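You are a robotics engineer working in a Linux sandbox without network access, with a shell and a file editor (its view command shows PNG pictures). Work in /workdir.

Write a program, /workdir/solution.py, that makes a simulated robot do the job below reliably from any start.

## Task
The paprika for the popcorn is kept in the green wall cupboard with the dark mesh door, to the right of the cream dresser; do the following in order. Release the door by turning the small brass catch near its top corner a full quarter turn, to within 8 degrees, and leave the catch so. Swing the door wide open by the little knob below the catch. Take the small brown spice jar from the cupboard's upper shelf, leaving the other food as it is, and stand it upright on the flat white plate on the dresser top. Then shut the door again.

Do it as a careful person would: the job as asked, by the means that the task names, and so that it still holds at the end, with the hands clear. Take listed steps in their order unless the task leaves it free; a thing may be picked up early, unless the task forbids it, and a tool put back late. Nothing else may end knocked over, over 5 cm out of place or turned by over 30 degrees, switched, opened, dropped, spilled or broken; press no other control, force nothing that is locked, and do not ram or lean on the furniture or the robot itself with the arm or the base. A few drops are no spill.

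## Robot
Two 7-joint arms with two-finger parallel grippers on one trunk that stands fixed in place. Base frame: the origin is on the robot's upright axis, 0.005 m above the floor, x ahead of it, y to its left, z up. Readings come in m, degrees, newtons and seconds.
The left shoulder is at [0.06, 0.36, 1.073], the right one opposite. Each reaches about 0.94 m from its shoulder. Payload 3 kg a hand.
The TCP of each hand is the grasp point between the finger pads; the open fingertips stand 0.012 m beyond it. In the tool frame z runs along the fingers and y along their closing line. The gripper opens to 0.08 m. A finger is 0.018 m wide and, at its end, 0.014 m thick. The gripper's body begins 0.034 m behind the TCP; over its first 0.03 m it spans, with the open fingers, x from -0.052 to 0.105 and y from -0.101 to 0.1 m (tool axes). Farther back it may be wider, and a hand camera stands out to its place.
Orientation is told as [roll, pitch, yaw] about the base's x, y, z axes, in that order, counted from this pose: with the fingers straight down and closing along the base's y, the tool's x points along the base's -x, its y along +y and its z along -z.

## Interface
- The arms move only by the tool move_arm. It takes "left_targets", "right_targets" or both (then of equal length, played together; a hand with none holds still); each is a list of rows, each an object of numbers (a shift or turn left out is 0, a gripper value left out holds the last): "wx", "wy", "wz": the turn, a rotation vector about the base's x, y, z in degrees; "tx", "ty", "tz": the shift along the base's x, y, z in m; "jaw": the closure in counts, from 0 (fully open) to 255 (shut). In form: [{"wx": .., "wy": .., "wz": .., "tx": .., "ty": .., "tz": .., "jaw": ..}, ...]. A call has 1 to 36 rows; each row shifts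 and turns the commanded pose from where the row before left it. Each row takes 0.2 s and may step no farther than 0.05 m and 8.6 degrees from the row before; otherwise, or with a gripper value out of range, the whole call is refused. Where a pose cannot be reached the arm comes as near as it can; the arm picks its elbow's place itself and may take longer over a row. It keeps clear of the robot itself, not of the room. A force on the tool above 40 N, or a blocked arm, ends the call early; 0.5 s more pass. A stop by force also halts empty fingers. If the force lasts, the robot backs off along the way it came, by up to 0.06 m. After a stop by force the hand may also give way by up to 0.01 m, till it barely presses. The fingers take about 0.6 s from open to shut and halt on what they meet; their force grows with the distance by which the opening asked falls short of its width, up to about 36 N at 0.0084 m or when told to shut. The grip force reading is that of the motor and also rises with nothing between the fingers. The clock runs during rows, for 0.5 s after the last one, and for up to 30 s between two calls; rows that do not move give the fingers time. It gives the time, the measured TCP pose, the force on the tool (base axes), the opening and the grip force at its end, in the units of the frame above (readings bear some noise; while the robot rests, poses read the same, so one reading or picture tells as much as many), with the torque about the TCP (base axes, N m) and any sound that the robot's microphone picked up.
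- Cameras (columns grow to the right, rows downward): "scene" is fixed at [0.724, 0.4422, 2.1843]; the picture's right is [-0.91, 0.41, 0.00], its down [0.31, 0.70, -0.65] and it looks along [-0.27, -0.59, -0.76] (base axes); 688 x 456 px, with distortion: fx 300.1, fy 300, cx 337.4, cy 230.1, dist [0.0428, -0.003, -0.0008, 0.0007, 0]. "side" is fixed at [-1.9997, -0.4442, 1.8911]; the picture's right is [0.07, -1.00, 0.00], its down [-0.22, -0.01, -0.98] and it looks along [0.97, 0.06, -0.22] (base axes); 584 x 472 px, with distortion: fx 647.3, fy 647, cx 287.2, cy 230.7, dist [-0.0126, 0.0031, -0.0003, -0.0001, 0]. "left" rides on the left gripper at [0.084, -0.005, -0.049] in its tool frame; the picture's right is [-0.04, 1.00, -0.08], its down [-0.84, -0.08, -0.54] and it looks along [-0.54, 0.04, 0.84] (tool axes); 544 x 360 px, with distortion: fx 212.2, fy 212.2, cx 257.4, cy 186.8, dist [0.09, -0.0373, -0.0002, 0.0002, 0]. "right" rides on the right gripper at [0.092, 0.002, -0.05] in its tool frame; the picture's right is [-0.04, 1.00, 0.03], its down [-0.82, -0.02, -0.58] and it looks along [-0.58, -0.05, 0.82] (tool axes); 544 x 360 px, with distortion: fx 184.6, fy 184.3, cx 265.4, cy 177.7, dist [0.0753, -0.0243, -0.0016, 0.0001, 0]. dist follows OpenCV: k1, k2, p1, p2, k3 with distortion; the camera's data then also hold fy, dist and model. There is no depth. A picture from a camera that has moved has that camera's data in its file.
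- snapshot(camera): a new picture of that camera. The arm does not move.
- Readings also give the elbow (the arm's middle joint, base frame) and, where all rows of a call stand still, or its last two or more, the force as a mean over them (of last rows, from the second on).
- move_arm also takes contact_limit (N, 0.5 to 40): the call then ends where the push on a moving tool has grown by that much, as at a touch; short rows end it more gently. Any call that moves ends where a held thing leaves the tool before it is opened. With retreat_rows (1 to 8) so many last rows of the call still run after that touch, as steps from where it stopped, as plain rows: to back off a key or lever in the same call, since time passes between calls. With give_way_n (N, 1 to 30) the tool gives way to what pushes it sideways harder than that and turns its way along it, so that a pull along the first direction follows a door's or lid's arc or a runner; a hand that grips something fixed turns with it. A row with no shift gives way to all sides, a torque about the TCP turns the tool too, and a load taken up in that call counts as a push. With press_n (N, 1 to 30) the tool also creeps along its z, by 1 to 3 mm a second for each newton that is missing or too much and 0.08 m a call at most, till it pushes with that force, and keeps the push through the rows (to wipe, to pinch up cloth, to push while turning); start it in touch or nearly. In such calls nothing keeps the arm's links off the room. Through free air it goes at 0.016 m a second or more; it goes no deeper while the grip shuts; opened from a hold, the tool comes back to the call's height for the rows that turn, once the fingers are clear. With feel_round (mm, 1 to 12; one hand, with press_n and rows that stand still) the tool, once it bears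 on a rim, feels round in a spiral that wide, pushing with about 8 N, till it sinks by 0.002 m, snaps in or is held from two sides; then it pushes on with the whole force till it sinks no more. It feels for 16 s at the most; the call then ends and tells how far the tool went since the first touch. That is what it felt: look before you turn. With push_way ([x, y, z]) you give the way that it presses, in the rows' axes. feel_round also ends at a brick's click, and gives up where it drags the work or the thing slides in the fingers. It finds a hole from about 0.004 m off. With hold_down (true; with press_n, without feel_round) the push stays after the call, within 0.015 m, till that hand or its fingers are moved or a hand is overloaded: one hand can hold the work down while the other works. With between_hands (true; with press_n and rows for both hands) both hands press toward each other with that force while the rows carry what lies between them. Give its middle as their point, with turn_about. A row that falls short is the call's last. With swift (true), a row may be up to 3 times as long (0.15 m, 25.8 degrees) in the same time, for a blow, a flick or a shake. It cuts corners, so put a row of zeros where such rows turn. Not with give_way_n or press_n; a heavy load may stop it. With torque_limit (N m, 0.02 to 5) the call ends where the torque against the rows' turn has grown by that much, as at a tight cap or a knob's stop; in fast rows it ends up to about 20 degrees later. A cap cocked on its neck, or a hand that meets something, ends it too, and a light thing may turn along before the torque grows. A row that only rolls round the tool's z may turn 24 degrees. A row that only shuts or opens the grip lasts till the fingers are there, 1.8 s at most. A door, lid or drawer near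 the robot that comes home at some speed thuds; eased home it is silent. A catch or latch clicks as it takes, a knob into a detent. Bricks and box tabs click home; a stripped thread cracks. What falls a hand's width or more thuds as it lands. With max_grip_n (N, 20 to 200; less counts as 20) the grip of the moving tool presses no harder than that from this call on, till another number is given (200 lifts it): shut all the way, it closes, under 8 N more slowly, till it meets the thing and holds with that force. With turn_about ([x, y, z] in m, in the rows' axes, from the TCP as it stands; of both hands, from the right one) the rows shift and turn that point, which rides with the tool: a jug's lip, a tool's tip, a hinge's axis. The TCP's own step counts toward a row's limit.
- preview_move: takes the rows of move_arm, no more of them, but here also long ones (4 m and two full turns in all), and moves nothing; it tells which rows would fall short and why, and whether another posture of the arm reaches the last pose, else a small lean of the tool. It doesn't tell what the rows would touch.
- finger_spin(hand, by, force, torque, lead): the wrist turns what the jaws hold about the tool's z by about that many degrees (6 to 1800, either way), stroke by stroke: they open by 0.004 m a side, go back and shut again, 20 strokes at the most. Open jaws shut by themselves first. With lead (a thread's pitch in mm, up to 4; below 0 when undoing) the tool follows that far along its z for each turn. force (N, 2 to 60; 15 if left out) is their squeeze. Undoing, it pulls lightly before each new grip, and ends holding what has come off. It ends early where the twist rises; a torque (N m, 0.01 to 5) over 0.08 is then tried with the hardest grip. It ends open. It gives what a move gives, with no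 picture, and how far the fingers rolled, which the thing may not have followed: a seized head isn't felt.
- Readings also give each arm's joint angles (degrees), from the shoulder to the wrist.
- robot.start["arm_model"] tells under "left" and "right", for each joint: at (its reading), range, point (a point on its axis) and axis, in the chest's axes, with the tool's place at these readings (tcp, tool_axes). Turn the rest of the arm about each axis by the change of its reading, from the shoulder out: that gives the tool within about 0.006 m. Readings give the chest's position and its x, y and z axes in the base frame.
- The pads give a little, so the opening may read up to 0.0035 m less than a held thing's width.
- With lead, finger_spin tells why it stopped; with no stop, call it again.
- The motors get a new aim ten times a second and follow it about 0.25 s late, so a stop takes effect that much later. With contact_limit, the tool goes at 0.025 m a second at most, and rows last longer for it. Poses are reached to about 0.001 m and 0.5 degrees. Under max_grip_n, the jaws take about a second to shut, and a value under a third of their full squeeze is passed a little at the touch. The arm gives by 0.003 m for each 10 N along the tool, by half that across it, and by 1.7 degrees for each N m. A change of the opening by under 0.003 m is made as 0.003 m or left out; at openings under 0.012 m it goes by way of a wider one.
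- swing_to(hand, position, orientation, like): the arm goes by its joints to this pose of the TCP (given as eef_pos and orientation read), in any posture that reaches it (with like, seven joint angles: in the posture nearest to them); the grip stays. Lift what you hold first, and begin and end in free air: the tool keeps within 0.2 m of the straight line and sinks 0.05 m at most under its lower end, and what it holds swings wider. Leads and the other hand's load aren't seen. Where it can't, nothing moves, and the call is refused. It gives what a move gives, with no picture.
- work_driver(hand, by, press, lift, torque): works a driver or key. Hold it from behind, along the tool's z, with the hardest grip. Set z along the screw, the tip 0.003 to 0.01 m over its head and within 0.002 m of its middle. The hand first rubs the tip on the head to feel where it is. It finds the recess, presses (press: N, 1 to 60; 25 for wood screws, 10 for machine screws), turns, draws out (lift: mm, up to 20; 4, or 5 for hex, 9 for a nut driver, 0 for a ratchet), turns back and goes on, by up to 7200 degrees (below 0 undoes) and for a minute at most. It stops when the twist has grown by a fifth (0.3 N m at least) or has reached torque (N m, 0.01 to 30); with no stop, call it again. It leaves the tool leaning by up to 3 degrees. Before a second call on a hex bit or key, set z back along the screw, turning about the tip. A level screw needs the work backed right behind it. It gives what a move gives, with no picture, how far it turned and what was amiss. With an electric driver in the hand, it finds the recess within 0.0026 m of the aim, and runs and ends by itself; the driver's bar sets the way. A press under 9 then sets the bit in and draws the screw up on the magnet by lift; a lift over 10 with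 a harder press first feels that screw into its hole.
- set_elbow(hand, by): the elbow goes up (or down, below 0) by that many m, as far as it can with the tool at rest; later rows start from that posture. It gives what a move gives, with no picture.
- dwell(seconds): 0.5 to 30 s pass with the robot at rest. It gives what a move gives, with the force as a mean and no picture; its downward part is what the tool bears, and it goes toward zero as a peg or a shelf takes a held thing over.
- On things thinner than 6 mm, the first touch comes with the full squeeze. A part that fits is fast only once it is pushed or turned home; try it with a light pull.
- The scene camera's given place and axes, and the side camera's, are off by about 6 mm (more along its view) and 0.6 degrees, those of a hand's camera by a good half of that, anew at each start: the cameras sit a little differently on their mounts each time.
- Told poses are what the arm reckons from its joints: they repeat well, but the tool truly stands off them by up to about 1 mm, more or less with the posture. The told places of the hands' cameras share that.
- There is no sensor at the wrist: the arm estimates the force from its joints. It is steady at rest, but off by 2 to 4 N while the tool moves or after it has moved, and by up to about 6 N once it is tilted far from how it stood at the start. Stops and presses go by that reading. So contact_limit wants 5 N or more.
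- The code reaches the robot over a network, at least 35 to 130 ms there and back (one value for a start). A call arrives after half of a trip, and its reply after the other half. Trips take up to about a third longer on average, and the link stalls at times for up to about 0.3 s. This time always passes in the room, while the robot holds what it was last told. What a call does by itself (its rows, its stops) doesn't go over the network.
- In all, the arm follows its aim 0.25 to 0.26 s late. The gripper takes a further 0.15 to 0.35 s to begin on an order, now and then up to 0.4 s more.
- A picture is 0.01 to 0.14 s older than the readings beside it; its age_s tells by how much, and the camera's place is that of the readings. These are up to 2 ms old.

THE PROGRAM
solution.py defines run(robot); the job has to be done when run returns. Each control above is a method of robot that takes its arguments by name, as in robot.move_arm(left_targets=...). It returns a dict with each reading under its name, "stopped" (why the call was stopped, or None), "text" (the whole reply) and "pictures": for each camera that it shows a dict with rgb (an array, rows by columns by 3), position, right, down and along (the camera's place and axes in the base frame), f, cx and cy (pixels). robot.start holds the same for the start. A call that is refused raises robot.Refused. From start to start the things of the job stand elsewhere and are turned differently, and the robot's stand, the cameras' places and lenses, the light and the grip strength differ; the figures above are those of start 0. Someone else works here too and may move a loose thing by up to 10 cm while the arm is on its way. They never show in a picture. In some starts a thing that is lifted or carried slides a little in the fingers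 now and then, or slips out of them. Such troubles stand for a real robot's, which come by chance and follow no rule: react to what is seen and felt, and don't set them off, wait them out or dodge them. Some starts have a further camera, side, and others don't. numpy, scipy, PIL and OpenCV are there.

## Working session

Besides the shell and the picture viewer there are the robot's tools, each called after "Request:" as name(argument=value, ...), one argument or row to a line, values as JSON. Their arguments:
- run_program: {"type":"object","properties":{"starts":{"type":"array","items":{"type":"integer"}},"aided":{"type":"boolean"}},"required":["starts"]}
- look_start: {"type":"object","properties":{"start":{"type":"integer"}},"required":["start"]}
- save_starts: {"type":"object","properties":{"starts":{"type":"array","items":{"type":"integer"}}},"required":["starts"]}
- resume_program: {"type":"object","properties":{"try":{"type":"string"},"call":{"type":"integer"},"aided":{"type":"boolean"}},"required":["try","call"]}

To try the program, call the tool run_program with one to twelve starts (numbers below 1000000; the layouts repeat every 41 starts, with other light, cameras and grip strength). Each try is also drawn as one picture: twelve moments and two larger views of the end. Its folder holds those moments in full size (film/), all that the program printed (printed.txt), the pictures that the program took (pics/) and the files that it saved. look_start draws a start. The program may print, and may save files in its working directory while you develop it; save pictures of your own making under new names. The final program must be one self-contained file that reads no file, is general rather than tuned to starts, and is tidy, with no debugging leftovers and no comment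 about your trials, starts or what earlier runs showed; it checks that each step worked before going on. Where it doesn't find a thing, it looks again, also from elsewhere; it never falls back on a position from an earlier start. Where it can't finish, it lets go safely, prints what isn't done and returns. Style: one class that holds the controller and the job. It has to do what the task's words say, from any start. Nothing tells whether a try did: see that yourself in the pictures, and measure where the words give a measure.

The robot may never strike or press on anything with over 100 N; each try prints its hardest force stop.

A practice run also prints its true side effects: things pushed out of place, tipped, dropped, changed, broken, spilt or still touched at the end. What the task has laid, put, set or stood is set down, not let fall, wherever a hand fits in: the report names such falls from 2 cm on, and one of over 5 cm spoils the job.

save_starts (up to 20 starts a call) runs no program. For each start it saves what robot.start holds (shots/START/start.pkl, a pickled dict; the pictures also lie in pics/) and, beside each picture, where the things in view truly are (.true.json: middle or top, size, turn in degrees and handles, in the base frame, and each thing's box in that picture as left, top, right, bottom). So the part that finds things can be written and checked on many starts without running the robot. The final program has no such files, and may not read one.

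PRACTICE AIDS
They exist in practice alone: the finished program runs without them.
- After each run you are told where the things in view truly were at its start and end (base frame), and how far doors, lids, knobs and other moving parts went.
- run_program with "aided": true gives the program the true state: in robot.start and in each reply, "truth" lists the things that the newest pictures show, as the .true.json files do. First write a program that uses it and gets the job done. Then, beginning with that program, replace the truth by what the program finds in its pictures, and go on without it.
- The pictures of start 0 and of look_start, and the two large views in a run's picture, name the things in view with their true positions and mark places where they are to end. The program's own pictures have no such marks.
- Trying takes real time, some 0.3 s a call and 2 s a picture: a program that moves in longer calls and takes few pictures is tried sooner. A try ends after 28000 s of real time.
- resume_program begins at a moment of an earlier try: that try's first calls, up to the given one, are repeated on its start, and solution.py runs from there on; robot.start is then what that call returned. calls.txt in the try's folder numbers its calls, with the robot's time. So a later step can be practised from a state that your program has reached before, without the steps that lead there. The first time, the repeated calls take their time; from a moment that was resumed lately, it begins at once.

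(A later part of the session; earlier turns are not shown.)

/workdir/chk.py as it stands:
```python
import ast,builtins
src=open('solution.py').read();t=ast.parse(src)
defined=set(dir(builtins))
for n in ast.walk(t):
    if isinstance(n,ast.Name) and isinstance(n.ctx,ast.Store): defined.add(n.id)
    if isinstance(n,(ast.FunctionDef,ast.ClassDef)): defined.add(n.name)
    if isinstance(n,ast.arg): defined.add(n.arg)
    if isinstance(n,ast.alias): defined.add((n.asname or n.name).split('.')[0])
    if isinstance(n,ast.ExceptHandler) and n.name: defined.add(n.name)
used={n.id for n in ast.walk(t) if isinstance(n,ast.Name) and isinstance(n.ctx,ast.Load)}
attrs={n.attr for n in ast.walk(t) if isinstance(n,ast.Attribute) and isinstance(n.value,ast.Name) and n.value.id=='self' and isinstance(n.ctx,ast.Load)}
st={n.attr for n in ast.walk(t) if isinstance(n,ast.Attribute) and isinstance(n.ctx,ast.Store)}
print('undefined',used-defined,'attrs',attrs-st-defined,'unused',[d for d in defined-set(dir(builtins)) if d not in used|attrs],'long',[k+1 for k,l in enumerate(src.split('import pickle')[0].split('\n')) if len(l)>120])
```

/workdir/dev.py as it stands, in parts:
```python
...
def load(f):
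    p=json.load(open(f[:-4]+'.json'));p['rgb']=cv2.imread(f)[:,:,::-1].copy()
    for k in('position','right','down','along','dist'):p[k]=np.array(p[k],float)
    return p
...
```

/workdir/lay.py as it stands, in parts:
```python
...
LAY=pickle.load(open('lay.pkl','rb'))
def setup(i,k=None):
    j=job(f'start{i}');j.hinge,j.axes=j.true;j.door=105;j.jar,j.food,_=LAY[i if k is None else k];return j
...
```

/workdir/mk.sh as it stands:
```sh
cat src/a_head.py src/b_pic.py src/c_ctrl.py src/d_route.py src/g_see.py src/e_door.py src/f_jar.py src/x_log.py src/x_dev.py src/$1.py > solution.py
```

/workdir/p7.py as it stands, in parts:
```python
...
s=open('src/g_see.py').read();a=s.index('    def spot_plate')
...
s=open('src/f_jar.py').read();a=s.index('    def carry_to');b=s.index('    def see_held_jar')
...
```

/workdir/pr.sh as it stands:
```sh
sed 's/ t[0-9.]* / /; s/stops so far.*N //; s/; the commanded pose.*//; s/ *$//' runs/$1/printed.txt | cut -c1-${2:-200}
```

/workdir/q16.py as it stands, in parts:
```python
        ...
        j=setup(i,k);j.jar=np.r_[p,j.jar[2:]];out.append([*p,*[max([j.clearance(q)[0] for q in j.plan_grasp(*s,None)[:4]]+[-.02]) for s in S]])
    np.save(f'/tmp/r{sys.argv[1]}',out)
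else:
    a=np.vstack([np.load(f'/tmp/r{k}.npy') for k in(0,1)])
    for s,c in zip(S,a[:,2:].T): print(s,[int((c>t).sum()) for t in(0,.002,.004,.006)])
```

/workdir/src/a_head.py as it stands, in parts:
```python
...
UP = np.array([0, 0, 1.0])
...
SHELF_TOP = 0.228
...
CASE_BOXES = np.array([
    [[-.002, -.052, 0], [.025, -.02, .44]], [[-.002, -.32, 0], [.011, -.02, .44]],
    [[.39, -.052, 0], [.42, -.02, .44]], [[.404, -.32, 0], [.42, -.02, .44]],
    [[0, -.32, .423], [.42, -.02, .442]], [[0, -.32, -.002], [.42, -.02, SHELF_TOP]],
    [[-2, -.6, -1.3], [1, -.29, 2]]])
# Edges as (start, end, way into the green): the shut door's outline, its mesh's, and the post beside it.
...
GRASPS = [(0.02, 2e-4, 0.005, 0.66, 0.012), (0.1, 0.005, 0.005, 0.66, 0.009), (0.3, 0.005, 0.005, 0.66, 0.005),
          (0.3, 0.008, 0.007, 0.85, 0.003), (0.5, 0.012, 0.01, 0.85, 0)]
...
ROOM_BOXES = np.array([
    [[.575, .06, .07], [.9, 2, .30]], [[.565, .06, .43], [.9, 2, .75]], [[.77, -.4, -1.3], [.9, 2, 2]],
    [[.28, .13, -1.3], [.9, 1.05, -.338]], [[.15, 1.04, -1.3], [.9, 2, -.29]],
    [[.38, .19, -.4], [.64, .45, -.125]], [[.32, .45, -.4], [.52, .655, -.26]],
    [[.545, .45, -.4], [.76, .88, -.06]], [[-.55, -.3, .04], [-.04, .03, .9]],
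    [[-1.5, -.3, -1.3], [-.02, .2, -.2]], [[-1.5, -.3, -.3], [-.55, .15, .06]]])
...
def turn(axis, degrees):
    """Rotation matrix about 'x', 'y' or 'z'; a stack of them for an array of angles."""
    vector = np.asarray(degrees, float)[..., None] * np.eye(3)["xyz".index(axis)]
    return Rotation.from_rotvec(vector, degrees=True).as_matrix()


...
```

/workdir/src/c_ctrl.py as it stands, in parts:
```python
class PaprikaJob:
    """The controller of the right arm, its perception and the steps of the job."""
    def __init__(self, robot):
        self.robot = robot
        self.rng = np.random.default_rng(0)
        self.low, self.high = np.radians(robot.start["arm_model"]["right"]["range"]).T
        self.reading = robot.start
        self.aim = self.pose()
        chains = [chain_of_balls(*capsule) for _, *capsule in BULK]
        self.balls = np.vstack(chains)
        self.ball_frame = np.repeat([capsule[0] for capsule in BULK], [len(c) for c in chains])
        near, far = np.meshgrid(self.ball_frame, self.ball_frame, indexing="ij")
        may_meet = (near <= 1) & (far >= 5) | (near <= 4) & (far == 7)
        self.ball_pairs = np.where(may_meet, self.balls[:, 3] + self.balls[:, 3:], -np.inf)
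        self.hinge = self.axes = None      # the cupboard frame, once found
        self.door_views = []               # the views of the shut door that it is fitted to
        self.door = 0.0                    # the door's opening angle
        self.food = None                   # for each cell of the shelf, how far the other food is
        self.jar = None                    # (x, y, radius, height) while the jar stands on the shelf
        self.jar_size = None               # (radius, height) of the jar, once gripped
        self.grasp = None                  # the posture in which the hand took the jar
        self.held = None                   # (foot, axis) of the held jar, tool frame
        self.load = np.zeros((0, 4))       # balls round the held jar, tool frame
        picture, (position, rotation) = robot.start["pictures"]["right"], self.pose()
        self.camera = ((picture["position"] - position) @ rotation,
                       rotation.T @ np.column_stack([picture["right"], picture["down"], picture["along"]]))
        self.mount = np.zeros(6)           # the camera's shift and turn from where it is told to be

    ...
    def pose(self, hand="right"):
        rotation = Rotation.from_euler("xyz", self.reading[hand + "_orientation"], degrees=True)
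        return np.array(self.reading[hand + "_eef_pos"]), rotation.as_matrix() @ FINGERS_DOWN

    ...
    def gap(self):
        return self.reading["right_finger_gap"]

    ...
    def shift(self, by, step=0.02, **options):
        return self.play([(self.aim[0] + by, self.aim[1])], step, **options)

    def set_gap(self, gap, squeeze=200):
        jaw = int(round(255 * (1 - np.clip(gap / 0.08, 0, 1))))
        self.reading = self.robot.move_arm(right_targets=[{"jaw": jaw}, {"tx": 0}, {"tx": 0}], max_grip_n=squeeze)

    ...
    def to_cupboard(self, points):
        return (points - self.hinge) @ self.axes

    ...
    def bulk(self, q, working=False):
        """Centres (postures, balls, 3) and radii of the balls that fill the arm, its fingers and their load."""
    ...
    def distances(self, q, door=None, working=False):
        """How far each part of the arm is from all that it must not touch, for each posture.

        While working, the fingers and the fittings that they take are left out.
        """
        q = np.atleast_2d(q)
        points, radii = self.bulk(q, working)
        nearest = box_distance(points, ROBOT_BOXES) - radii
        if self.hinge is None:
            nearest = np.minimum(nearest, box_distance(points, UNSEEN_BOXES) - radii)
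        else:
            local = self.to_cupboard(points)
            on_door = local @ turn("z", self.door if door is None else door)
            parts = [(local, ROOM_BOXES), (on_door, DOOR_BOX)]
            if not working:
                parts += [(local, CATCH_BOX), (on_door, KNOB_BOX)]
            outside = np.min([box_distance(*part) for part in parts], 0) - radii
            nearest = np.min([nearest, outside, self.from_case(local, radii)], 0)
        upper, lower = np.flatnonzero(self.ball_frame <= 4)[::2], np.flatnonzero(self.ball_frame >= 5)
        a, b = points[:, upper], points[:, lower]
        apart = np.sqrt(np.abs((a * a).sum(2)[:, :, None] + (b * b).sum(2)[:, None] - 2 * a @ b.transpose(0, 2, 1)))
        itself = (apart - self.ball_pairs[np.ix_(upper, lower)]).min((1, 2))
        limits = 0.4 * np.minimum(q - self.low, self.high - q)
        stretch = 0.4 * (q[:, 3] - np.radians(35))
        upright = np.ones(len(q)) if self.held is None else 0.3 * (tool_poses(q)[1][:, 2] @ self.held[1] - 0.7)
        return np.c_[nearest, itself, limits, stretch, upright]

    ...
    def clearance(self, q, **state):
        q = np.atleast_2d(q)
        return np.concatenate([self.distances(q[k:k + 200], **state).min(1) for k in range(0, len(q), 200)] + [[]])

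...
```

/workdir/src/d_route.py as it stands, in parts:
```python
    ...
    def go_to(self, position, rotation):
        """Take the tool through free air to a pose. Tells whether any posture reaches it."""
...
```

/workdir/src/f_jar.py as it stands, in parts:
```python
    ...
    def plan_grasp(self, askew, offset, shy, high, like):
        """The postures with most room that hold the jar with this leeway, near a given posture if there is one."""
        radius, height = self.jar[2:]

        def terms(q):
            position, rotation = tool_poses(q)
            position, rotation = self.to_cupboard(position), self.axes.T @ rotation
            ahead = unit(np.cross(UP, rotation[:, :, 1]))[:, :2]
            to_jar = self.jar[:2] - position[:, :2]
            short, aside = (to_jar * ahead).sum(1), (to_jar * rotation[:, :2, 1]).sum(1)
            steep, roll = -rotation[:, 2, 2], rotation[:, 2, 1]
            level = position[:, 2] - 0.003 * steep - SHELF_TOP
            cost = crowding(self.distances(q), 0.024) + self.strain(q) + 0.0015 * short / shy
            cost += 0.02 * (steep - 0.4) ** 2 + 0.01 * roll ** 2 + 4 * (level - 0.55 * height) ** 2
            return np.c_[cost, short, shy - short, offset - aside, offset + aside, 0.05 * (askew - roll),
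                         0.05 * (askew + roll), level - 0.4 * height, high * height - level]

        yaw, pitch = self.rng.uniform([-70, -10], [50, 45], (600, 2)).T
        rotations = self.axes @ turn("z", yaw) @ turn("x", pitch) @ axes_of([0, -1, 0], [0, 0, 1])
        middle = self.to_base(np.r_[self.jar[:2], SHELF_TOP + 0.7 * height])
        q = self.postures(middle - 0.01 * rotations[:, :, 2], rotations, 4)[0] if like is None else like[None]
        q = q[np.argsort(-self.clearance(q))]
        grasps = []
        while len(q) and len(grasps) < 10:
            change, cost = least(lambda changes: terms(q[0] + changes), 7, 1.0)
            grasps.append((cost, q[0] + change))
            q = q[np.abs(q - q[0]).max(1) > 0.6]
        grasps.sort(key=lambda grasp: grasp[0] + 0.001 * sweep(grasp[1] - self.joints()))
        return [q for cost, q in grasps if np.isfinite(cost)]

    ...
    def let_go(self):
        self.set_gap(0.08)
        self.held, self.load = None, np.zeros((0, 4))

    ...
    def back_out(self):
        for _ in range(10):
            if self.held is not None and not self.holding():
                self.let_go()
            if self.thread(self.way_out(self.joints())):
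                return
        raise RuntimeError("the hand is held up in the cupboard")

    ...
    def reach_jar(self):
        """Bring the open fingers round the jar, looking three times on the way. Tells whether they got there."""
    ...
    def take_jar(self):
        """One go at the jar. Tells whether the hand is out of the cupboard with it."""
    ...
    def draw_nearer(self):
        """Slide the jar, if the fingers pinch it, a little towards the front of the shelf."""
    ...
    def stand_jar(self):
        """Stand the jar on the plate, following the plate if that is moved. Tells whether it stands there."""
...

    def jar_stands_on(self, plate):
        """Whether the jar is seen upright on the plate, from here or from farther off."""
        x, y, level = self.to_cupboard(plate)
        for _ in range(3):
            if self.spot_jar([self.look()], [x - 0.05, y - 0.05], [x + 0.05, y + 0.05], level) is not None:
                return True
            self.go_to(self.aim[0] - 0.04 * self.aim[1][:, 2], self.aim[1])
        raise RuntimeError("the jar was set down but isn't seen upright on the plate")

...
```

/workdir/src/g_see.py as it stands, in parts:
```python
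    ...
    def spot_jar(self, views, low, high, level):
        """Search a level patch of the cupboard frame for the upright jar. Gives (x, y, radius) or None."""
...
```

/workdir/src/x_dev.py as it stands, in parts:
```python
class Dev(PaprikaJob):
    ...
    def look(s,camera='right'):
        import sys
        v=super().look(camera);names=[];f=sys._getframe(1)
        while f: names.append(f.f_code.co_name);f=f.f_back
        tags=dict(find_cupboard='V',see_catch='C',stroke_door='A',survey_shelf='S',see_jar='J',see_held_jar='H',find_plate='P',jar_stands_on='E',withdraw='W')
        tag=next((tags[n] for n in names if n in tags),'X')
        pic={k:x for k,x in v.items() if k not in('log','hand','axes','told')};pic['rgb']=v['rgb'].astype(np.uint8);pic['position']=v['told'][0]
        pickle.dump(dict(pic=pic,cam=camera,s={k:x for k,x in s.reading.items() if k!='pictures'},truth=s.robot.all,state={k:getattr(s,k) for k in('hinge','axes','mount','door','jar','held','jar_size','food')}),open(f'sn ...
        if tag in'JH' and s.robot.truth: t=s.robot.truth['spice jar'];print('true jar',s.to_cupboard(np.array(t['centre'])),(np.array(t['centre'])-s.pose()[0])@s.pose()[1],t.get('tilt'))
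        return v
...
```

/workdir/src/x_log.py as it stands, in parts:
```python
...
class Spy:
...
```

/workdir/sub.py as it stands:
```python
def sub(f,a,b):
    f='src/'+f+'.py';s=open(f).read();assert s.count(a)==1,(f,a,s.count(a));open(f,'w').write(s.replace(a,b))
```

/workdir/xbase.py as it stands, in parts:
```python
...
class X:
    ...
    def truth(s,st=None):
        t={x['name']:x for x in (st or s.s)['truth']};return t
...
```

View /workdir/v/a.png

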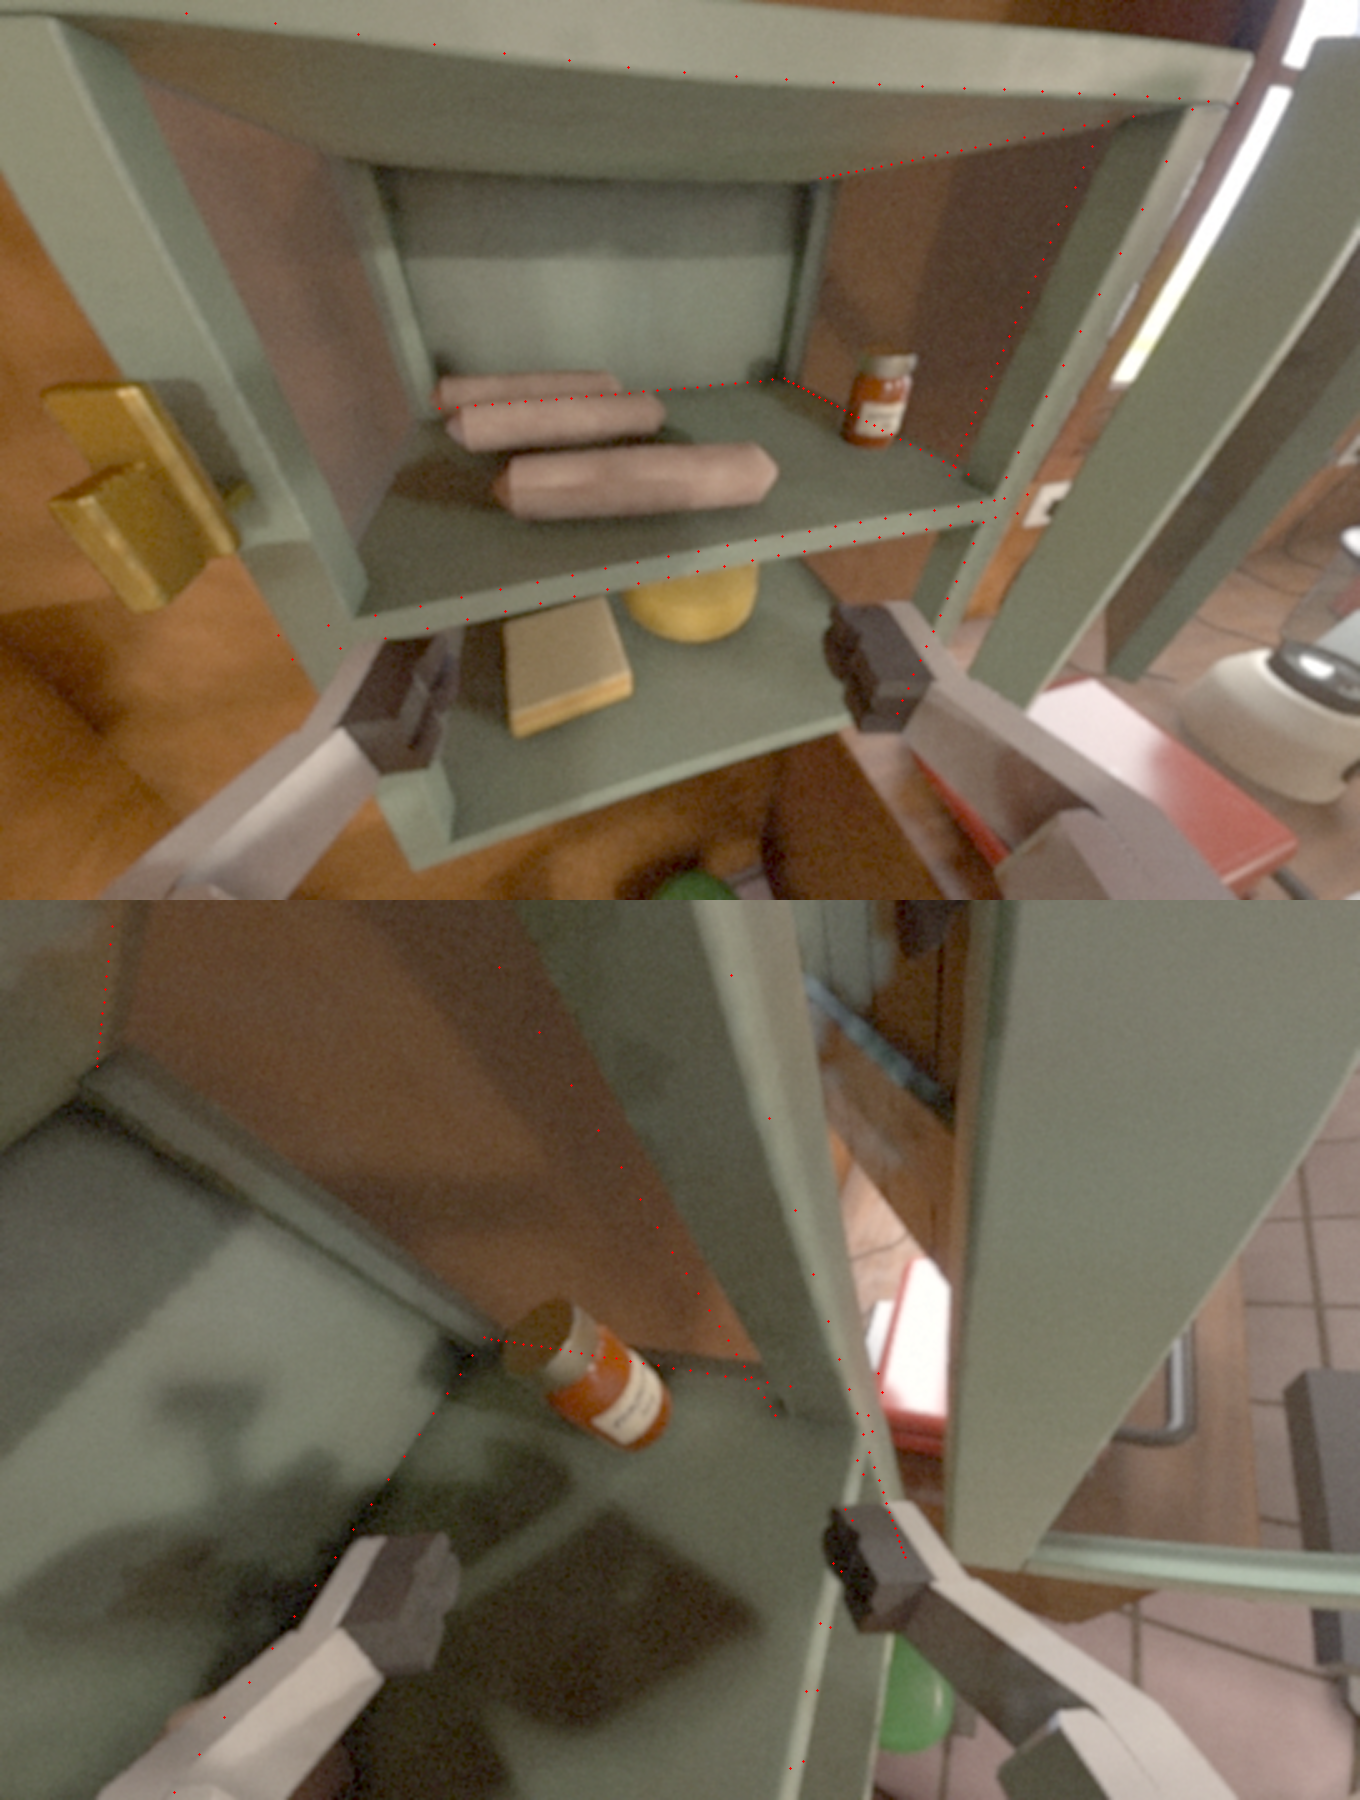

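```bash
cd /workdir && export OMP_NUM_THREADS=1 OPENBLAS_NUM_THREADS=1 && cat > q20.py <<'E'
from lay import *
C=[(10,.06,-.225),(7,.058,-.169),(6,.056,-.21),(18,.05,-.18),(13,.055,-.174),(9,.15,-.244),(3,.153,-.25),(19,.041,-.117)]
B0=M.CASE_BOXES.copy();B1=np.vstack([B0[:5],[[[0,-.32,.213],[.42,-.021,.228]],[[0,-.32,-.002],[.42,-.02,.09]]],B0[6:]])
for i,x,y in C[int(sys.argv[1])::2]:
  for M.CASE_BOXES in(B0,B1):
    j=setup(i);j.jar=np.r_[x,y,j.jar[2:]];G=[max(j.plan_grasp(*s[:4],None)[:4],key=lambda q:j.clearance(q)[0]) for s in GRASPS[2:]]
    print(i,x,y,np.array([j.clearance(q)[0] for q in G])*1000,np.degrees(G[1]).round())
  q=G[1];d=j.distances(q)[0];P,r=j.bulk(q);P=j.to_cupboard(P[0]);fr=np.r_[j.ball_frame,[8]*60];B=np.vstack([j.balls,np.zeros((60,4))])
  for k in np.argsort(d)[:8]:
    if d[k]<d.min()+.005: print('      ',f'{d[k]:.4f}',*(('f',fr[k],B[k],P[k]) if k<len(P) else (['self','q1','q2','q3','q4','q5','q6','q7','stretch','up'][k-len(P)],)))
E
python q20.py 0 > /tmp/a.txt & python q20.py 1 > /tmp/b.txt; wait; cat /tmp/a.txt /tmp/b.txt
```

```text
10 0.06 -0.225 [-17.584 -16.262  -9.183] [ -15.   56. -110.   62.   38.   68. -132.]
10 0.06 -0.225 [-17.705 -16.066  -9.084] [ -15.   56. -110.   63.   37.   68. -132.]
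       -0.0161 f 4 [ 0.016  0.098 -0.03   0.029] [ 0.212 -0.012  0.237]
       -0.0150 f 7 [ 0.009  0.089 -0.046  0.013] [ 0.016 -0.14   0.269]
       -0.0149 f 5 [0.088 0.044 0.    0.045] [ 0.168 -0.032  0.393]
       -0.0139 f 1 [ 0.    -0.15   0.002  0.059] [-0.065  0.398 -0.038]
6 0.056 -0.21 [-12.994 -12.598  -6.433] [ -12.   53. -109.   69.   29.   66. -128.]
6 0.056 -0.21 [-12.971 -12.533  -6.338] [ -12.   54. -109.   69.   29.   67. -128.]
       -0.0125 f 5 [0.088 0.044 0.    0.045] [ 0.177 -0.027  0.391]
       -0.0122 f 4 [0.    0.083 0.    0.051] [ 0.211 -0.019  0.267]
       -0.0097 f 7 [ 0.009  0.089 -0.046  0.013] [ 0.019 -0.122  0.264]
       -0.0094 f 4 [ 0.016  0.098 -0.03   0.029] [ 0.216 -0.002  0.234]
13 0.055 -0.174 [-14.972 -12.886  -7.213] [  -6.   66. -115.   57.   31.   62. -121.]
13 0.055 -0.174 [-6.434 -4.412 -1.387] [  -4.   68. -113.   61.   11.   53. -123.]
       -0.0044 f 5 [ 0.     0.    -0.025  0.049] [0.144 0.022 0.203]
       -0.0044 f 4 [0.    0.055 0.    0.051] [0.157 0.011 0.179]
       -0.0036 f 7 [ 0.009  0.089 -0.046  0.013] [ 0.022 -0.083  0.286]
       -0.0027 f 7 [-0.009  0.089 -0.046  0.013] [ 0.023 -0.084  0.268]
       -0.0021 f 3 [0.    0.    0.062 0.056] [-0.023  0.364  0.069]
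       -0.0014 f 7 [-0.041  0.011 -0.071  0.013] [ 0.101 -0.113  0.24 ]
       -0.0012 f 5 [0.06  0.    0.008 0.048] [0.168 0.008 0.265]
       -0.0000 f 5 [0.03  0.    0.01  0.048] [0.148 0.022 0.249]
3 0.153 -0.25 [-34.463 -31.828 -29.132] [ 153.  -69.   61.   50.  114.   58. -186.]
3 0.153 -0.25 [-34.653 -31.826 -29.133] [ 153.  -69.   61.   50.  114.   58. -186.]
       -0.0318 f 5 [0.    0.    0.01  0.049] [ 0.076 -0.031  0.245]
       -0.0310 f 2 [0.083 0.01  0.    0.056] [-0.028  0.27   0.019]
       -0.0291 f 3 [0.    0.    0.01  0.056] [-0.029  0.282  0.035]
       -0.0280 f 2 [ 0.062  0.008 -0.018  0.056] [-0.031  0.294  0.005]
7 0.058 -0.169 [-1.625  0.268  7.442] [  -6.   69. -131.   58.   52.   84. -130.]
7 0.058 -0.169 [-0.925  0.926  7.652] [  16.   58. -111.   82.   -6.   47. -106.]
       0.0009 f 4 [0.    0.055 0.    0.051] [0.155 0.028 0.197]
       0.0012 f 7 [ 0.009  0.089 -0.046  0.013] [ 0.025 -0.079  0.267]
       0.0026 f 2 [ 0.     0.    -0.11   0.058] [-0.068  0.436 -0.024]
       0.0034 f 1 [ 0.    -0.18   0.     0.059] [-0.09   0.433 -0.038]
       0.0042 f 7 [-0.041  0.011 -0.055  0.013] [ 0.103 -0.123  0.243]
       0.0043 f 5 [ 0.088 -0.042  0.     0.045] [ 0.165 -0.034  0.289]
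       0.0053 f 7 [-0.041  0.011 -0.071  0.013] [ 0.112 -0.11   0.244]
18 0.05 -0.18 [-7.189 -6.562  1.441] [ -8.  37. -88.  73. -27.  52. -98.]
18 0.05 -0.18 [-5.182 -3.559  1.768] [ -8.  38. -88.  73. -32.  51. -94.]
       -0.0036 f 7 [ 0.009  0.089 -0.046  0.013] [ 0.022 -0.088  0.264]
       -0.0034 f 4 [0.    0.055 0.    0.051] [0.148 0.027 0.219]
       -0.0030 f 4 [0.    0.083 0.    0.051] [0.158 0.023 0.193]
       -0.0012 f 5 [ 0.088 -0.07   0.     0.045] [ 0.146 -0.074  0.293]
       -0.0005 f 3 [0.    0.    0.062 0.056] [-0.027  0.385  0.163]
       0.0003 f 7 [-0.041  0.011 -0.055  0.013] [ 0.1   -0.135  0.241]
9 0.15 -0.244 [-13.907 -12.594  -9.84 ] [ -12.   72. -125.   62.  103.   63. -173.]
9 0.15 -0.244 [-14.028 -12.596  -9.757] [ -12.   72. -125.   62.  102.   63. -172.]
       -0.0126 f 5 [0.    0.    0.01  0.049] [ 0.085 -0.02   0.264]
       -0.0108 f 2 [ 0.062  0.008 -0.018  0.056] [-0.012  0.291  0.002]
       -0.0105 f 2 [ 0.041  0.005 -0.037  0.056] [-0.02   0.313 -0.014]
       -0.0092 f 5 [ 0.     0.    -0.007  0.049] [ 0.102 -0.017  0.268]
       -0.0091 f 2 [0.083 0.01  0.    0.056] [-0.005  0.269  0.017]
       -0.0088 f 2 [ 0.067  0.051 -0.019  0.056] [-0.013  0.26  -0.029]
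       -0.0084 f 2 [ 0.051  0.039 -0.037  0.056] [-0.023  0.285 -0.034]
       -0.0083 f 2 [0.083 0.062 0.    0.056] [-0.002  0.236 -0.024]
19 0.041 -0.117 [ 2.796  4.432 13.654] [  -9.   53. -103.   54.   -0.   83. -106.]
19 0.041 -0.117 [ 2.997  4.64  13.764] [ -10.   53. -104.   54.    0.   83. -107.]
       0.0046 f 7 [ 0.009  0.089 -0.046  0.013] [ 0.04  -0.021  0.275]
       0.0058 f 1 [ 0.    -0.18   0.     0.059] [-0.061  0.438 -0.026]
       0.0058 f 5 [ 0.088 -0.07   0.     0.045] [ 0.157 -0.044  0.322]
       0.0060 f 4 [0.    0.083 0.    0.051] [0.226 0.036 0.231]
       0.0064 f 8 [0. 0. 0. 0.] [ 0.023 -0.084  0.266]
```

```bash
cd /workdir && export OMP_NUM_THREADS=1 OPENBLAS_NUM_THREADS=1 && cat > q21.py <<'E'
from lay import *
import inspect,textwrap
rng=np.random.default_rng(2);cases=[]
while len(cases)<60:
    i,k=rng.integers(20,size=2);p=rng.uniform([.04,-.25],[.16,-.13])
    if LAY[k][1][int(p[0]/.005),int(-p[1]/.005)]>.05: cases.append((int(i),int(k),p))
B0=M.CASE_BOXES.copy();B1=np.vstack([B0[:5],[[[0,-.32,.213],[.42,-.021,.228]],[[0,-.32,-.002],[.42,-.02,.09]],[[0,-.32,0],[.42,-.07,.22]]],B0[6:]])
src=textwrap.dedent(inspect.getsource(M.PaprikaJob.plan_grasp))
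src=src.replace('yaw, pitch = self.rng.uniform([-70, -10], [50, 45], (600, 2)).T','yaw,pitch,ro=self.rng.uniform([-70,-20,-askew*57],[50,45,askew*57],(2500,3)).T').replace('[0, 0, 1])\n','[0, 0, 1])@turn("z",ro)\n').replace('< 10:','< 40:').replace('> 0.6]','> 0.4]')
ns={};exec(src,M.__dict__,ns);big=ns['plan_grasp'];small=M.PaprikaJob.plan_grasp
S=[(B0,small,(.3,.008,.007,.85)),(B1,small,(.3,.008,.007,.85)),(B1,big,(.3,.008,.007,.85)),(B1,small,(.3,.015,.007,.85)),(B1,small,(.5,.012,.01,.85)),(B1,big,(.5,.015,.01,.85))]
if len(sys.argv)>1:
    out=[]
    for i,k,p in cases[int(sys.argv[1])::2]:
        j=setup(i,k);j.jar=np.r_[p,j.jar[2:]];o=[*p]
        for M.CASE_BOXES,f,s in S: o.append(max([j.clearance(q)[0] for q in f(j,*s,None)[:4]]+[-.05]))
        out.append(o)
    np.save(f'/tmp/r{sys.argv[1]}',out)
else:
    a=np.vstack([np.load(f'/tmp/r{k}.npy') for k in(0,1)]);near=np.abs(a[:,3])<.012
    for s,c in zip(S,a[:,2:].T): print(len(s[0]),s[1] is big,s[2],[int((c>t).sum()) for t in(0,.002,.004,.006)],c[near].mean().round(4))
E
(timeout 570 python q21.py 0 & timeout 570 python q21.py 1; wait); python q21.py
```

```text
7 False (0.3, 0.008, 0.007, 0.85) [39, 37, 33, 29] 0.0006
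9 False (0.3, 0.008, 0.007, 0.85) [40, 36, 33, 30] 0.0015
9 True (0.3, 0.008, 0.007, 0.85) [40, 37, 33, 31] 0.0016
9 False (0.3, 0.015, 0.007, 0.85) [42, 39, 34, 32] 0.0024
9 False (0.5, 0.012, 0.01, 0.85) [43, 42, 40, 38] 0.0054
9 True (0.5, 0.015, 0.01, 0.85) [44, 42, 41, 38] 0.0066
```

```bash
cd /workdir && export OMP_NUM_THREADS=1 OPENBLAS_NUM_THREADS=1 && cat src/x_t8.py; cat > e1.py <<'E'
from sub import sub
sub('a_head','''    [[0, -.32, .423], [.42, -.02, .442]], [[0, -.32, -.002], [.42, -.02, SHELF_TOP]],
    [[-2, -.6, -1.3], [1, -.29, 2]]])''','''    [[0, -.32, .423], [.42, -.02, .442]], [[0, -.32, .213], [.42, -.02, SHELF_TOP]],
    [[0, -.32, -.002], [.42, -.02, .12]], [[-2, -.6, -1.3], [1, -.29, 2]]])''')
sub('c_ctrl','''        self.grasp = None   ''','''        self.room = ROOM_BOXES             # the space to keep out of, with the jar once that is set down
        self.grasp = None   ''')
sub('c_ctrl','(local, ROOM_BOXES)','(local, self.room)')
sub('f_jar','''                self.let_go()
                self.shift(-0.07 * self.aim[1][:, 2] + 0.03 * UP, 0.01)
                return self.jar_stands_on(plate)
''','''                self.leave_jar(plate)
                return True
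''')
sub('f_jar','''    def jar_stands_on(self, plate):
        """Whether the jar is seen upright on the plate, from here or from farther off."""
        x, y, level = self.to_cupboard(plate)
        for _ in range(3):
            if self.spot_jar([self.look()], [x - 0.05, y - 0.05], [x + 0.05, y + 0.05], level) is not None:
                return True
            self.go_to(self.aim[0] - 0.04 * self.aim[1][:, 2], self.aim[1])
''','''    def leave_jar(self, plate):
        """Let go, see that the jar stands upright on the plate, and take the hand up and away from it."""
        self.let_go()
        self.shift(-0.07 * self.aim[1][:, 2] + 0.03 * UP, 0.01)
        low, high = self.to_cupboard(plate) + np.array([[-0.04, -0.04, 0], [0.04, 0.04, self.jar_size[1]]])
        self.room = np.vstack([ROOM_BOXES, [[low, high]]])
        for _ in range(3):
            if self.spot_jar([self.look()], low[:2] - 0.01, high[:2] + 0.01, low[2]) is not None:
                self.go_to(self.aim[0] + 0.1 * UP, self.aim[1])
                self.room[-1, :, :2] += [[-0.06], [0.06]]
                return
            self.go_to(self.aim[0] - 0.04 * self.aim[1][:, 2], self.aim[1])
''')
sub('x_dev','jar_stands_on','leave_jar')
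E
python e1.py; sh mk.sh x_t6; python chk.py; grep -h find_way runs/02[3-7]*/printed.txt | sort -k2 -n | awk '{printf "%s ",$2}'; echo; sh pr.sh 026_start19 120 | grep -nE '^ +[0-9]+ ' | sed -n '36,56p'
```

```text
def resumed(robot,i):
    import json
    sp=Spy(robot);sp.start=pickle.load(open(f'/workdir/shots/{i}/start.pkl','rb'));j=Dev(sp);j.reading=robot.start;j.aim=j.pose()
    t={x['name']:x for x in json.load(open(f'/workdir/shots/{i}/pics/000_scene.true.json'))['things']};h=np.array(t['meat safe door']['pivot']);v=np.array(t['meat safe catch']['pivot'])-h
    j.hinge,j.axes=h,turn('z',np.degrees(np.arctan2(v[1],v[0])-np.arctan2(-0.0205,0.407)));j.door=104.5;return j
def run(robot):
    j=resumed(robot,5);p0,R0=j.pose();ahead=unit(R0[:,2]*[1,1,0])
    def jar():
        j.robot.snapshot(camera='right');t=j.robot.truth['spice jar'];return np.array(t['centre']),t['tilt']
    c,_=jar()
    for short in(0.016,0.021,0.025,0.028,0.031):
        j.play([(np.r_[c[:2],p0[2]-0.008]-short*ahead,R0)],0.005);j.set_gap(0.055)
        j.set_gap(0,20);g=j.gap();j.shift(-0.012*ahead,0.003);g2=j.gap();j.set_gap(0.06);c1,tilt=jar()
        print('PINCH',short,g,g2,(c1-c)@ahead,(c1-c)@R0[:,1],tilt);c=c1
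    print(' '*2500)
undefined set() attrs set() unused ['_', 'run', '__init__', '__getattr__'] long [111]
0.0 0.0 0.0 0.0 0.0 0.0 0.1 0.1 0.1 0.1 0.1 0.1 0.1 0.1 0.1 0.1 0.1 0.1 0.1 0.1 0.1 0.1 0.1 0.1 0.1 0.1 0.1 0.2 0.2 0.2 0.3 0.3 0.3 0.3 0.3 0.3 0.3 0.3 0.3 0.3 0.3 0.3 0.3 0.4 0.4 0.4 0.4 0.4 0.5 0.5 0.5 0.5 0.5 0.6 0.6 0.6 0.6 0.6 0.6 0.6 0.6 0.6 0.6 0.7 0.7 0.7 0.7 0.7 0.7 0.8 0.8 0.8 0.8 0.8 0.8 0.8 0.8 0.8 0.8 0.8 0.9 0.9 0.9 0.9 0.9 0.9 0.9 0.9 0.9 0.9 0.9 0.9 0.9 0.9 0.9 1.0 1.0 1.0 1.1 1.1 1.1 1.1 1.1 1.2 1.2 1.2 1.2 1.2 1.2 1.3 1.3 1.4 1.4 1.5 1.5 1.6 1.6 1.7 1.7 1.7 1.7 1.8 1.8 1.9 2.0 2.1 2.1 2.1 2.2 2.2 2.2 2.2 2.2 2.2 2.3 2.4 2.5 2.5 2.6 2.6 2.6 2.6 2.6 2.6 2.7 2.7 2.7 2.8 3.0 3.0 3.0 3.0 3.1 3.1 3.1 3.1 3.2 3.2 3.2 3.3 3.4 3.4 3.5 3.5 3.6 3.6 3.6 3.7 3.8 3.9 4.0 4.1 4.1 4.1 4.2 4.3 4.3 4.4 4.5 4.6 4.6 4.6 4.7 4.8 5.0 5.5 5.6 5.6 5.6 5.8 5.9 6.0 6.2 6.2 6.5 6.5 6.7 6.9 6.9 7.0 7.0 7.1 7.2 7.3 7.4 7.5 7.8 7.9 8.2 8.2 8.3 8.3 8.5 8.7 9.0 9.0 9.6 9.6 9.8 10.3 10.4 
50:  42 move_ [24] p[-0.1864,-0.5679,1.3187] q[-72,-34,-41,101,-18,129,-37] F[-0.2,2,-1.2] T[0,-0.06,-0.13] g0.0799 [90.0, 
51:  43 move_ [28] p[-0.3922,-0.6208,1.4199] q[-83,-1,-67,68,2,104,-45] F[-0.1,0.5,-1.5] T[0.07,-0.16,-0.02] g0.0799 [90.0,
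52:  44 move_ [33] p[-0.4436,-0.7229,1.6636] q[-63,-8,-71,82,20,-4,-140] F[0.5,-1.3,-2.3] T[-0.42,0,-0.27] g0.0799 [90.0, 1
53:  45 move_ [24] p[-0.0823,-0.4963,1.8972] q[-98,-40,-10,82,7,11,-125] F[-0.7,-1.5,-1.2] T[-0.28,0.09,-0.13] g0.0799 [90.
54:  46 move_ [24] p[0.4,-0.6586,1.6017] q[-128,-61,44,94,0,54,-111] F[-2.2,-2.4,0.6] T[-0.2,-0.07,0.04] g0.0799 [90.0, 105
55:  47 move_ [7] p[0.5486,-0.7302,1.5116] q[-141,-62,63,89,-10,43,-123] F[-1.8,-1.9,-1.2] T[-0.39,-0.04,0.02] g0.0799 [90.
56:  48 move_ [1] p[0.5483,-0.7302,1.5117] q[-140,-62,63,89,-10,43,-123] F[-0.3,-1.3,-2.0] T[-0.4,-0.03,-0.16] g0.0799 [90.
57:  50 move_ [5] p[0.4219,-0.7343,1.5113] q[-118,-55,47,119,-13,14,-133] F[-1.3,-1.4,-1.9] T[-0.23,0.01,-0.19] g0.0799 [90
62:  52 move_ [24] p[0.6186,-0.3735,1.3243] q[-54,-35,46,125,12,29,-147] F[0.4,1.3,-0.8] T[0.03,0.06,-0.2] g0.0799 [90.0, 1
63:  53 move_ [24] p[0.3655,0.1028,1.0648] q[-2,-12,55,135,54,36,-165] F[0.5,1,-0.9] T[0.13,0.21,0.07] g0.0799 [90.0, 105.0
64:  54 move_ [24] p[0.5643,0.0655,1.0335] q[21,12,18,128,-7,-4,-135] F[0.5,1.9,-0.8] T[0.15,0.2,-0.16] g0.0799 [90.0, 105.
65:  55 move_ [24] p[0.5482,0.0782,1.0119] q[73,15,-32,127,-6,5,-138] F[1.4,1.4,-0.7] T[0.13,0.15,-0.07] g0.0799 [90.0, 105
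66:  56 move_ [21] p[0.336,-0.0694,0.8014] q[80,42,-32,113,10,87,-94] F[-1,-2.2,-1.4] T[-0.03,-0.08,-0.01] g0.0799 [90.0, 1
67:  57 set_e [-0.02005796814044358] p[0.3362,-0.0689,0.801] q[90,47,-42,112,17,89,-100] F[0.5,0.4,-1.1] T[-0.28,-0.09,-0.0
68:  58 set_e [-0.05339090672298319] p[0.3362,-0.0689,0.8011] q[103,60,-57,111,30,95,-111] F[-2.3,0.5,-0.3] T[-0.18,-0.21,0
69:  59 move_ [15] p[0.4185,0.024,0.9792] q[102,37,-72,108,45,92,-108] F[-1,1,-0.2] T[-0.14,-0.13,0.1] g0.0799 [90.0, 105.0
70:  60 move_ [24] p[0.54,-0.6682,1.3938] q[45,42,-108,76,14,90,-104] F[0.6,0.9,-1.5] T[-0.31,0.01,-0.09] g0.0799 [90.0, 10
71:  61 move_ [1] p[0.5177,-0.6886,1.4165] q[43,42,-109,74,12,90,-102] F[-1,1,-0.7] T[-0.29,-0.18,0.05] g0.0799 [90.0, 105.
72:  62 set_e [-0.007531905970748817] p[0.5177,-0.6886,1.4162] q[41,45,-111,74,16,90,-105] F[-1.2,2,-1.8] T[-0.42,-0.17,0.0
73:  63 move_ [10] p[0.3802,-0.7663,1.5163] q[18,57,-117,66,-7,92,-102] F[-1.4,-0.9,-1.1] T[-0.29,0.05,-0.16] g0.0799 [90.0
74:  64 set_e [-0.005967955265556265] p[0.3805,-0.7668,1.5164] q[17,60,-120,66,-2,92,-104] F[-0.9,-1.8,-1.9] T[-0.3,0.05,-0
```

```bash
cd /workdir && export OMP_NUM_THREADS=1 OPENBLAS_NUM_THREADS=1 && cat > src/x_t10.py <<'E'
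def resumed(robot,i,snap):
    sp=Spy(robot);sp.start=pickle.load(open(f'/workdir/shots/{i}/start.pkl','rb'));j=Dev(sp);j.reading=robot.start;j.aim=j.pose()
    j.__dict__.update(pickle.load(open('/workdir/runs/'+snap,'rb'))['state']);return j
def run(robot):
    j=resumed(robot,19,'026_start19/snap09J.pkl');del GRASPS[:-1]
    def jar(tag):
        j.look();t=j.robot.truth['spice jar'];print('JAR',tag,j.to_cupboard(np.array(t['centre'])),t['tilt'],j.gap(),j.pose()[1][2])
    j.reach_jar();jar('before')
    for g in(.06,.055,.05,.045): j.set_gap(g,20);jar(g)
    j.jar_size=j.jar[2:];j.draw_nearer();jar('drawn');j.set_gap(0,20);jar('shut');j.let_go();jar('open')
    print(' '*2500)
E
sh mk.sh x_t10
```

```text
(no output)
```

Request:
resume_program(
  try="026_start19",
  call=64,
  aided=true,
)

```text
start 19: the program ran to its end; ended at 213 s after 25 calls; force stops 0; side effects: spice tipped; spice is still touched; picture: runs/028_start19/film.png
truly, at the start (base frame, m): meat safe catch middle [0.648, -0.818, 1.506], turned to -0.0 degrees (shut 0.0, open 90.0); meat safe door middle [0.452, -0.835, 1.426], turned to 0.0 degrees (shut 0.0, open 105.0); spice jar middle [0.295, -0.941, 1.471], turned -180.0 degrees; enamel plate middle [0.651, -0.033, 0.876], turned -4.0 degrees; cheese wheel middle [0.42, -1.011, 1.256], turned -158.0 degrees; dry salami middle [0.505, -0.897, 1.455], turned 168.0 degrees; grater crank middle [0.716, 0.439, 0.954], turned to 0.0 degrees (shut 0.0, open 360.0); ham sandwich middle [0.564, -0.954, 1.239]; lard pot middle [0.971, 0.479, 1.444], turned -91.0 degrees; lard pot lid middle [0.971, 0.479, 1.459], turned -91.0 degrees; sandwich press lid middle [-0.074, -0.809, 0.949], turned to -0.0 degrees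 (shut 0.0, open 100.0)
truly, at the end (base frame, m): meat safe catch middle [0.663, -0.819, 1.522], turned to 90.0 degrees (shut 0.0, open 90.0); meat safe door middle [0.218, -0.63, 1.426], turned to 105.0 degrees (shut 0.0, open 105.0); spice jar middle [0.291, -0.937, 1.472], turned 163.0 degrees; enamel plate middle [0.651, -0.033, 0.876], turned -4.0 degrees; dry salami middle [0.505, -0.897, 1.455], turned 168.0 degrees; dry salami middle [0.539, -1.009, 1.455], turned 179.0 degrees; cheese wheel middle [0.42, -1.011, 1.256], turned -158.0 degrees; ham sandwich middle [0.564, -0.954, 1.239]; grater crank middle [0.716, 0.439, 0.954], turned to 0.0 degrees (shut 0.0, open 360.0); left shutter middle [-0.065, -0.914, 1.656], turned to 148.5 degrees (shut 0.0, open 170.0); lard pot middle [0.971, 0.479, 1.444], turned -91.0 degrees; lard pot lid middle [0.971, 0.479, 1.459], turned -91.0 degrees
truly, parts that move: meat safe catch turns from 0 (shut) to 90 (open) degrees: -0 at the start, -0 to 90 on the way, 90 at the end; meat safe door turns from 0 (shut) to 105 (open) degrees: 0 at the start, 0 to 105 on the way, 105 at the end; grater crank turns from 0 (shut) to 360 (open) degrees: 0 at the start, 0 to 0 on the way, 0 at the end; sandwich press lid turns from 0 (shut) to 100 (open) degrees: -0 at the start, -0 to -0 on the way, -0 at the end; tea ball drawer slides from 0 (shut) to 122 (open) mm: 0 at the start, 0 to 0 on the way, 0 at the end; napkin ring drawer slides from 0 (shut) to 122 (open) mm: 0 at the start, 0 to 0 on the way, 0 at the end; calendar weekday dial turns from 0 (shut) to 270 (open) degrees: 97.7 at the start, 97.7 to 97.7 on the way, 97.7 at the end; calendar month dial turns from 0 (shut) to 308 (open) degrees: 187.1 at the start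, 187.1 to 187.1 on the way, 187.1 at the end
```

```bash
cd /workdir && grep -E 'JAR|plan_way|stopp|leant' runs/028*/printed.txt
```

```text
plan_way_in 0.0121 [ 0.8181 -0.5    -0.2841]
plan_way_in 0.0121 [ 0.818  -0.5    -0.2842]
plan_way_in 0.0125 [ 0.8185 -0.5    -0.2831]
plan_way_in 0.0129 [ 0.8183 -0.5    -0.2837]
JAR before [ 0.0408 -0.1193  0.2648] 0 0.0799 [ 0.8171 -0.5027 -0.2821]
JAR 0.06 [ 0.0429 -0.1232  0.2648] 0 0.0617 [ 0.8171 -0.5027 -0.2821]
JAR 0.055 [ 0.0439 -0.1252  0.2648] 0 0.0568 [ 0.8171 -0.5027 -0.2821]
JAR 0.05 [ 0.045  -0.1272  0.2648] 0 0.0505 [ 0.8171 -0.5027 -0.2821]
JAR 0.045 [ 0.045  -0.1272  0.2658] 2 0.0475 [ 0.8181 -0.4995 -0.2849]
  20 move_ [11,10] t207.4 p[0.3105,-0.9273,1.4939] q[-3,56,-110,63,3,77,-97] F[-0.7,0.6,-1.9] T[-0.35,0.08,-0.02] g0.0393 [90.0, 105.0] stopped in row 5 (right hand): the held thing left the tool; the commanded pose is now the measured one
JAR drawn [ 0.0419 -0.1243  0.2688] 37 0.0393 [ 0.8181 -0.5005 -0.2831]
JAR shut [ 0.0371 -0.1304  0.2698] 32 0.0 [ 0.8211 -0.4992 -0.2767]
JAR open [ 0.0367 -0.1154  0.2658] 52 0.0799 [ 0.8211 -0.4992 -0.2767]
```

```bash
cd /workdir && export OMP_NUM_THREADS=1 OPENBLAS_NUM_THREADS=1 && cat > src/x_t10.py <<'E'
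def resumed(robot,i,snap):
    sp=Spy(robot);sp.start=pickle.load(open(f'/workdir/shots/{i}/start.pkl','rb'));j=Dev(sp);j.reading=robot.start;j.aim=j.pose()
    j.__dict__.update(pickle.load(open('/workdir/runs/'+snap,'rb'))['state']);return j
def run(robot):
    j=resumed(robot,19,'026_start19/snap09J.pkl');GRASPS[:]=[(.5,.012,.004,.72,0)]
    def jar(tag):
        j.look();t=j.robot.truth['spice jar'];print('JAR',tag,j.to_cupboard(np.array(t['centre'])),(t['centre']-j.pose()[0])@j.pose()[1],t['tilt'],j.gap(),j.pose()[1][2],j.held)
    for n in('reach_jar','lift_jar','back_out','carry_to','see_held_jar','lower_jar','leave_jar','set_gap'):
        def g(*a,f=getattr(j,n),n=n):
            r=f(*a);jar(n);return r
        setattr(j,n,g)
    global FIRM_GRIP
    FIRM_GRIP=1,1;j.survey_shelf=lambda:0
    j.take_jar() and j.stand_jar()
    print(' '*2500)
E
sh mk.sh x_t10
sed -i 's/^S=.*/S=[(B1,small,s) for s in[(.3,.005,.005,.66),(.3,.008,.007,.85),(.3,.014,.005,.72),(.4,.014,.005,.72),(.5,.014,.004,.72),(.5,.014,.004,.6),(.6,.014,.004,.72)]]/' q21.py; (timeout 570 python q21.py 0 & timeout 570 python q21.py 1; wait); python q21.py
```

```text
10 False (0.3, 0.005, 0.005, 0.66) [37, 33, 31, 27] -0.0
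10 False (0.3, 0.008, 0.007, 0.85) [40, 37, 33, 30] 0.002
10 False (0.3, 0.014, 0.005, 0.72) [40, 37, 33, 28] 0.0018
10 False (0.4, 0.014, 0.005, 0.72) [41, 37, 35, 31] 0.0028
10 False (0.5, 0.014, 0.004, 0.72) [40, 40, 34, 31] 0.0032
10 False (0.5, 0.014, 0.004, 0.6) [41, 37, 34, 31] 0.003
10 False (0.6, 0.014, 0.004, 0.72) [41, 40, 36, 33] 0.0039
```

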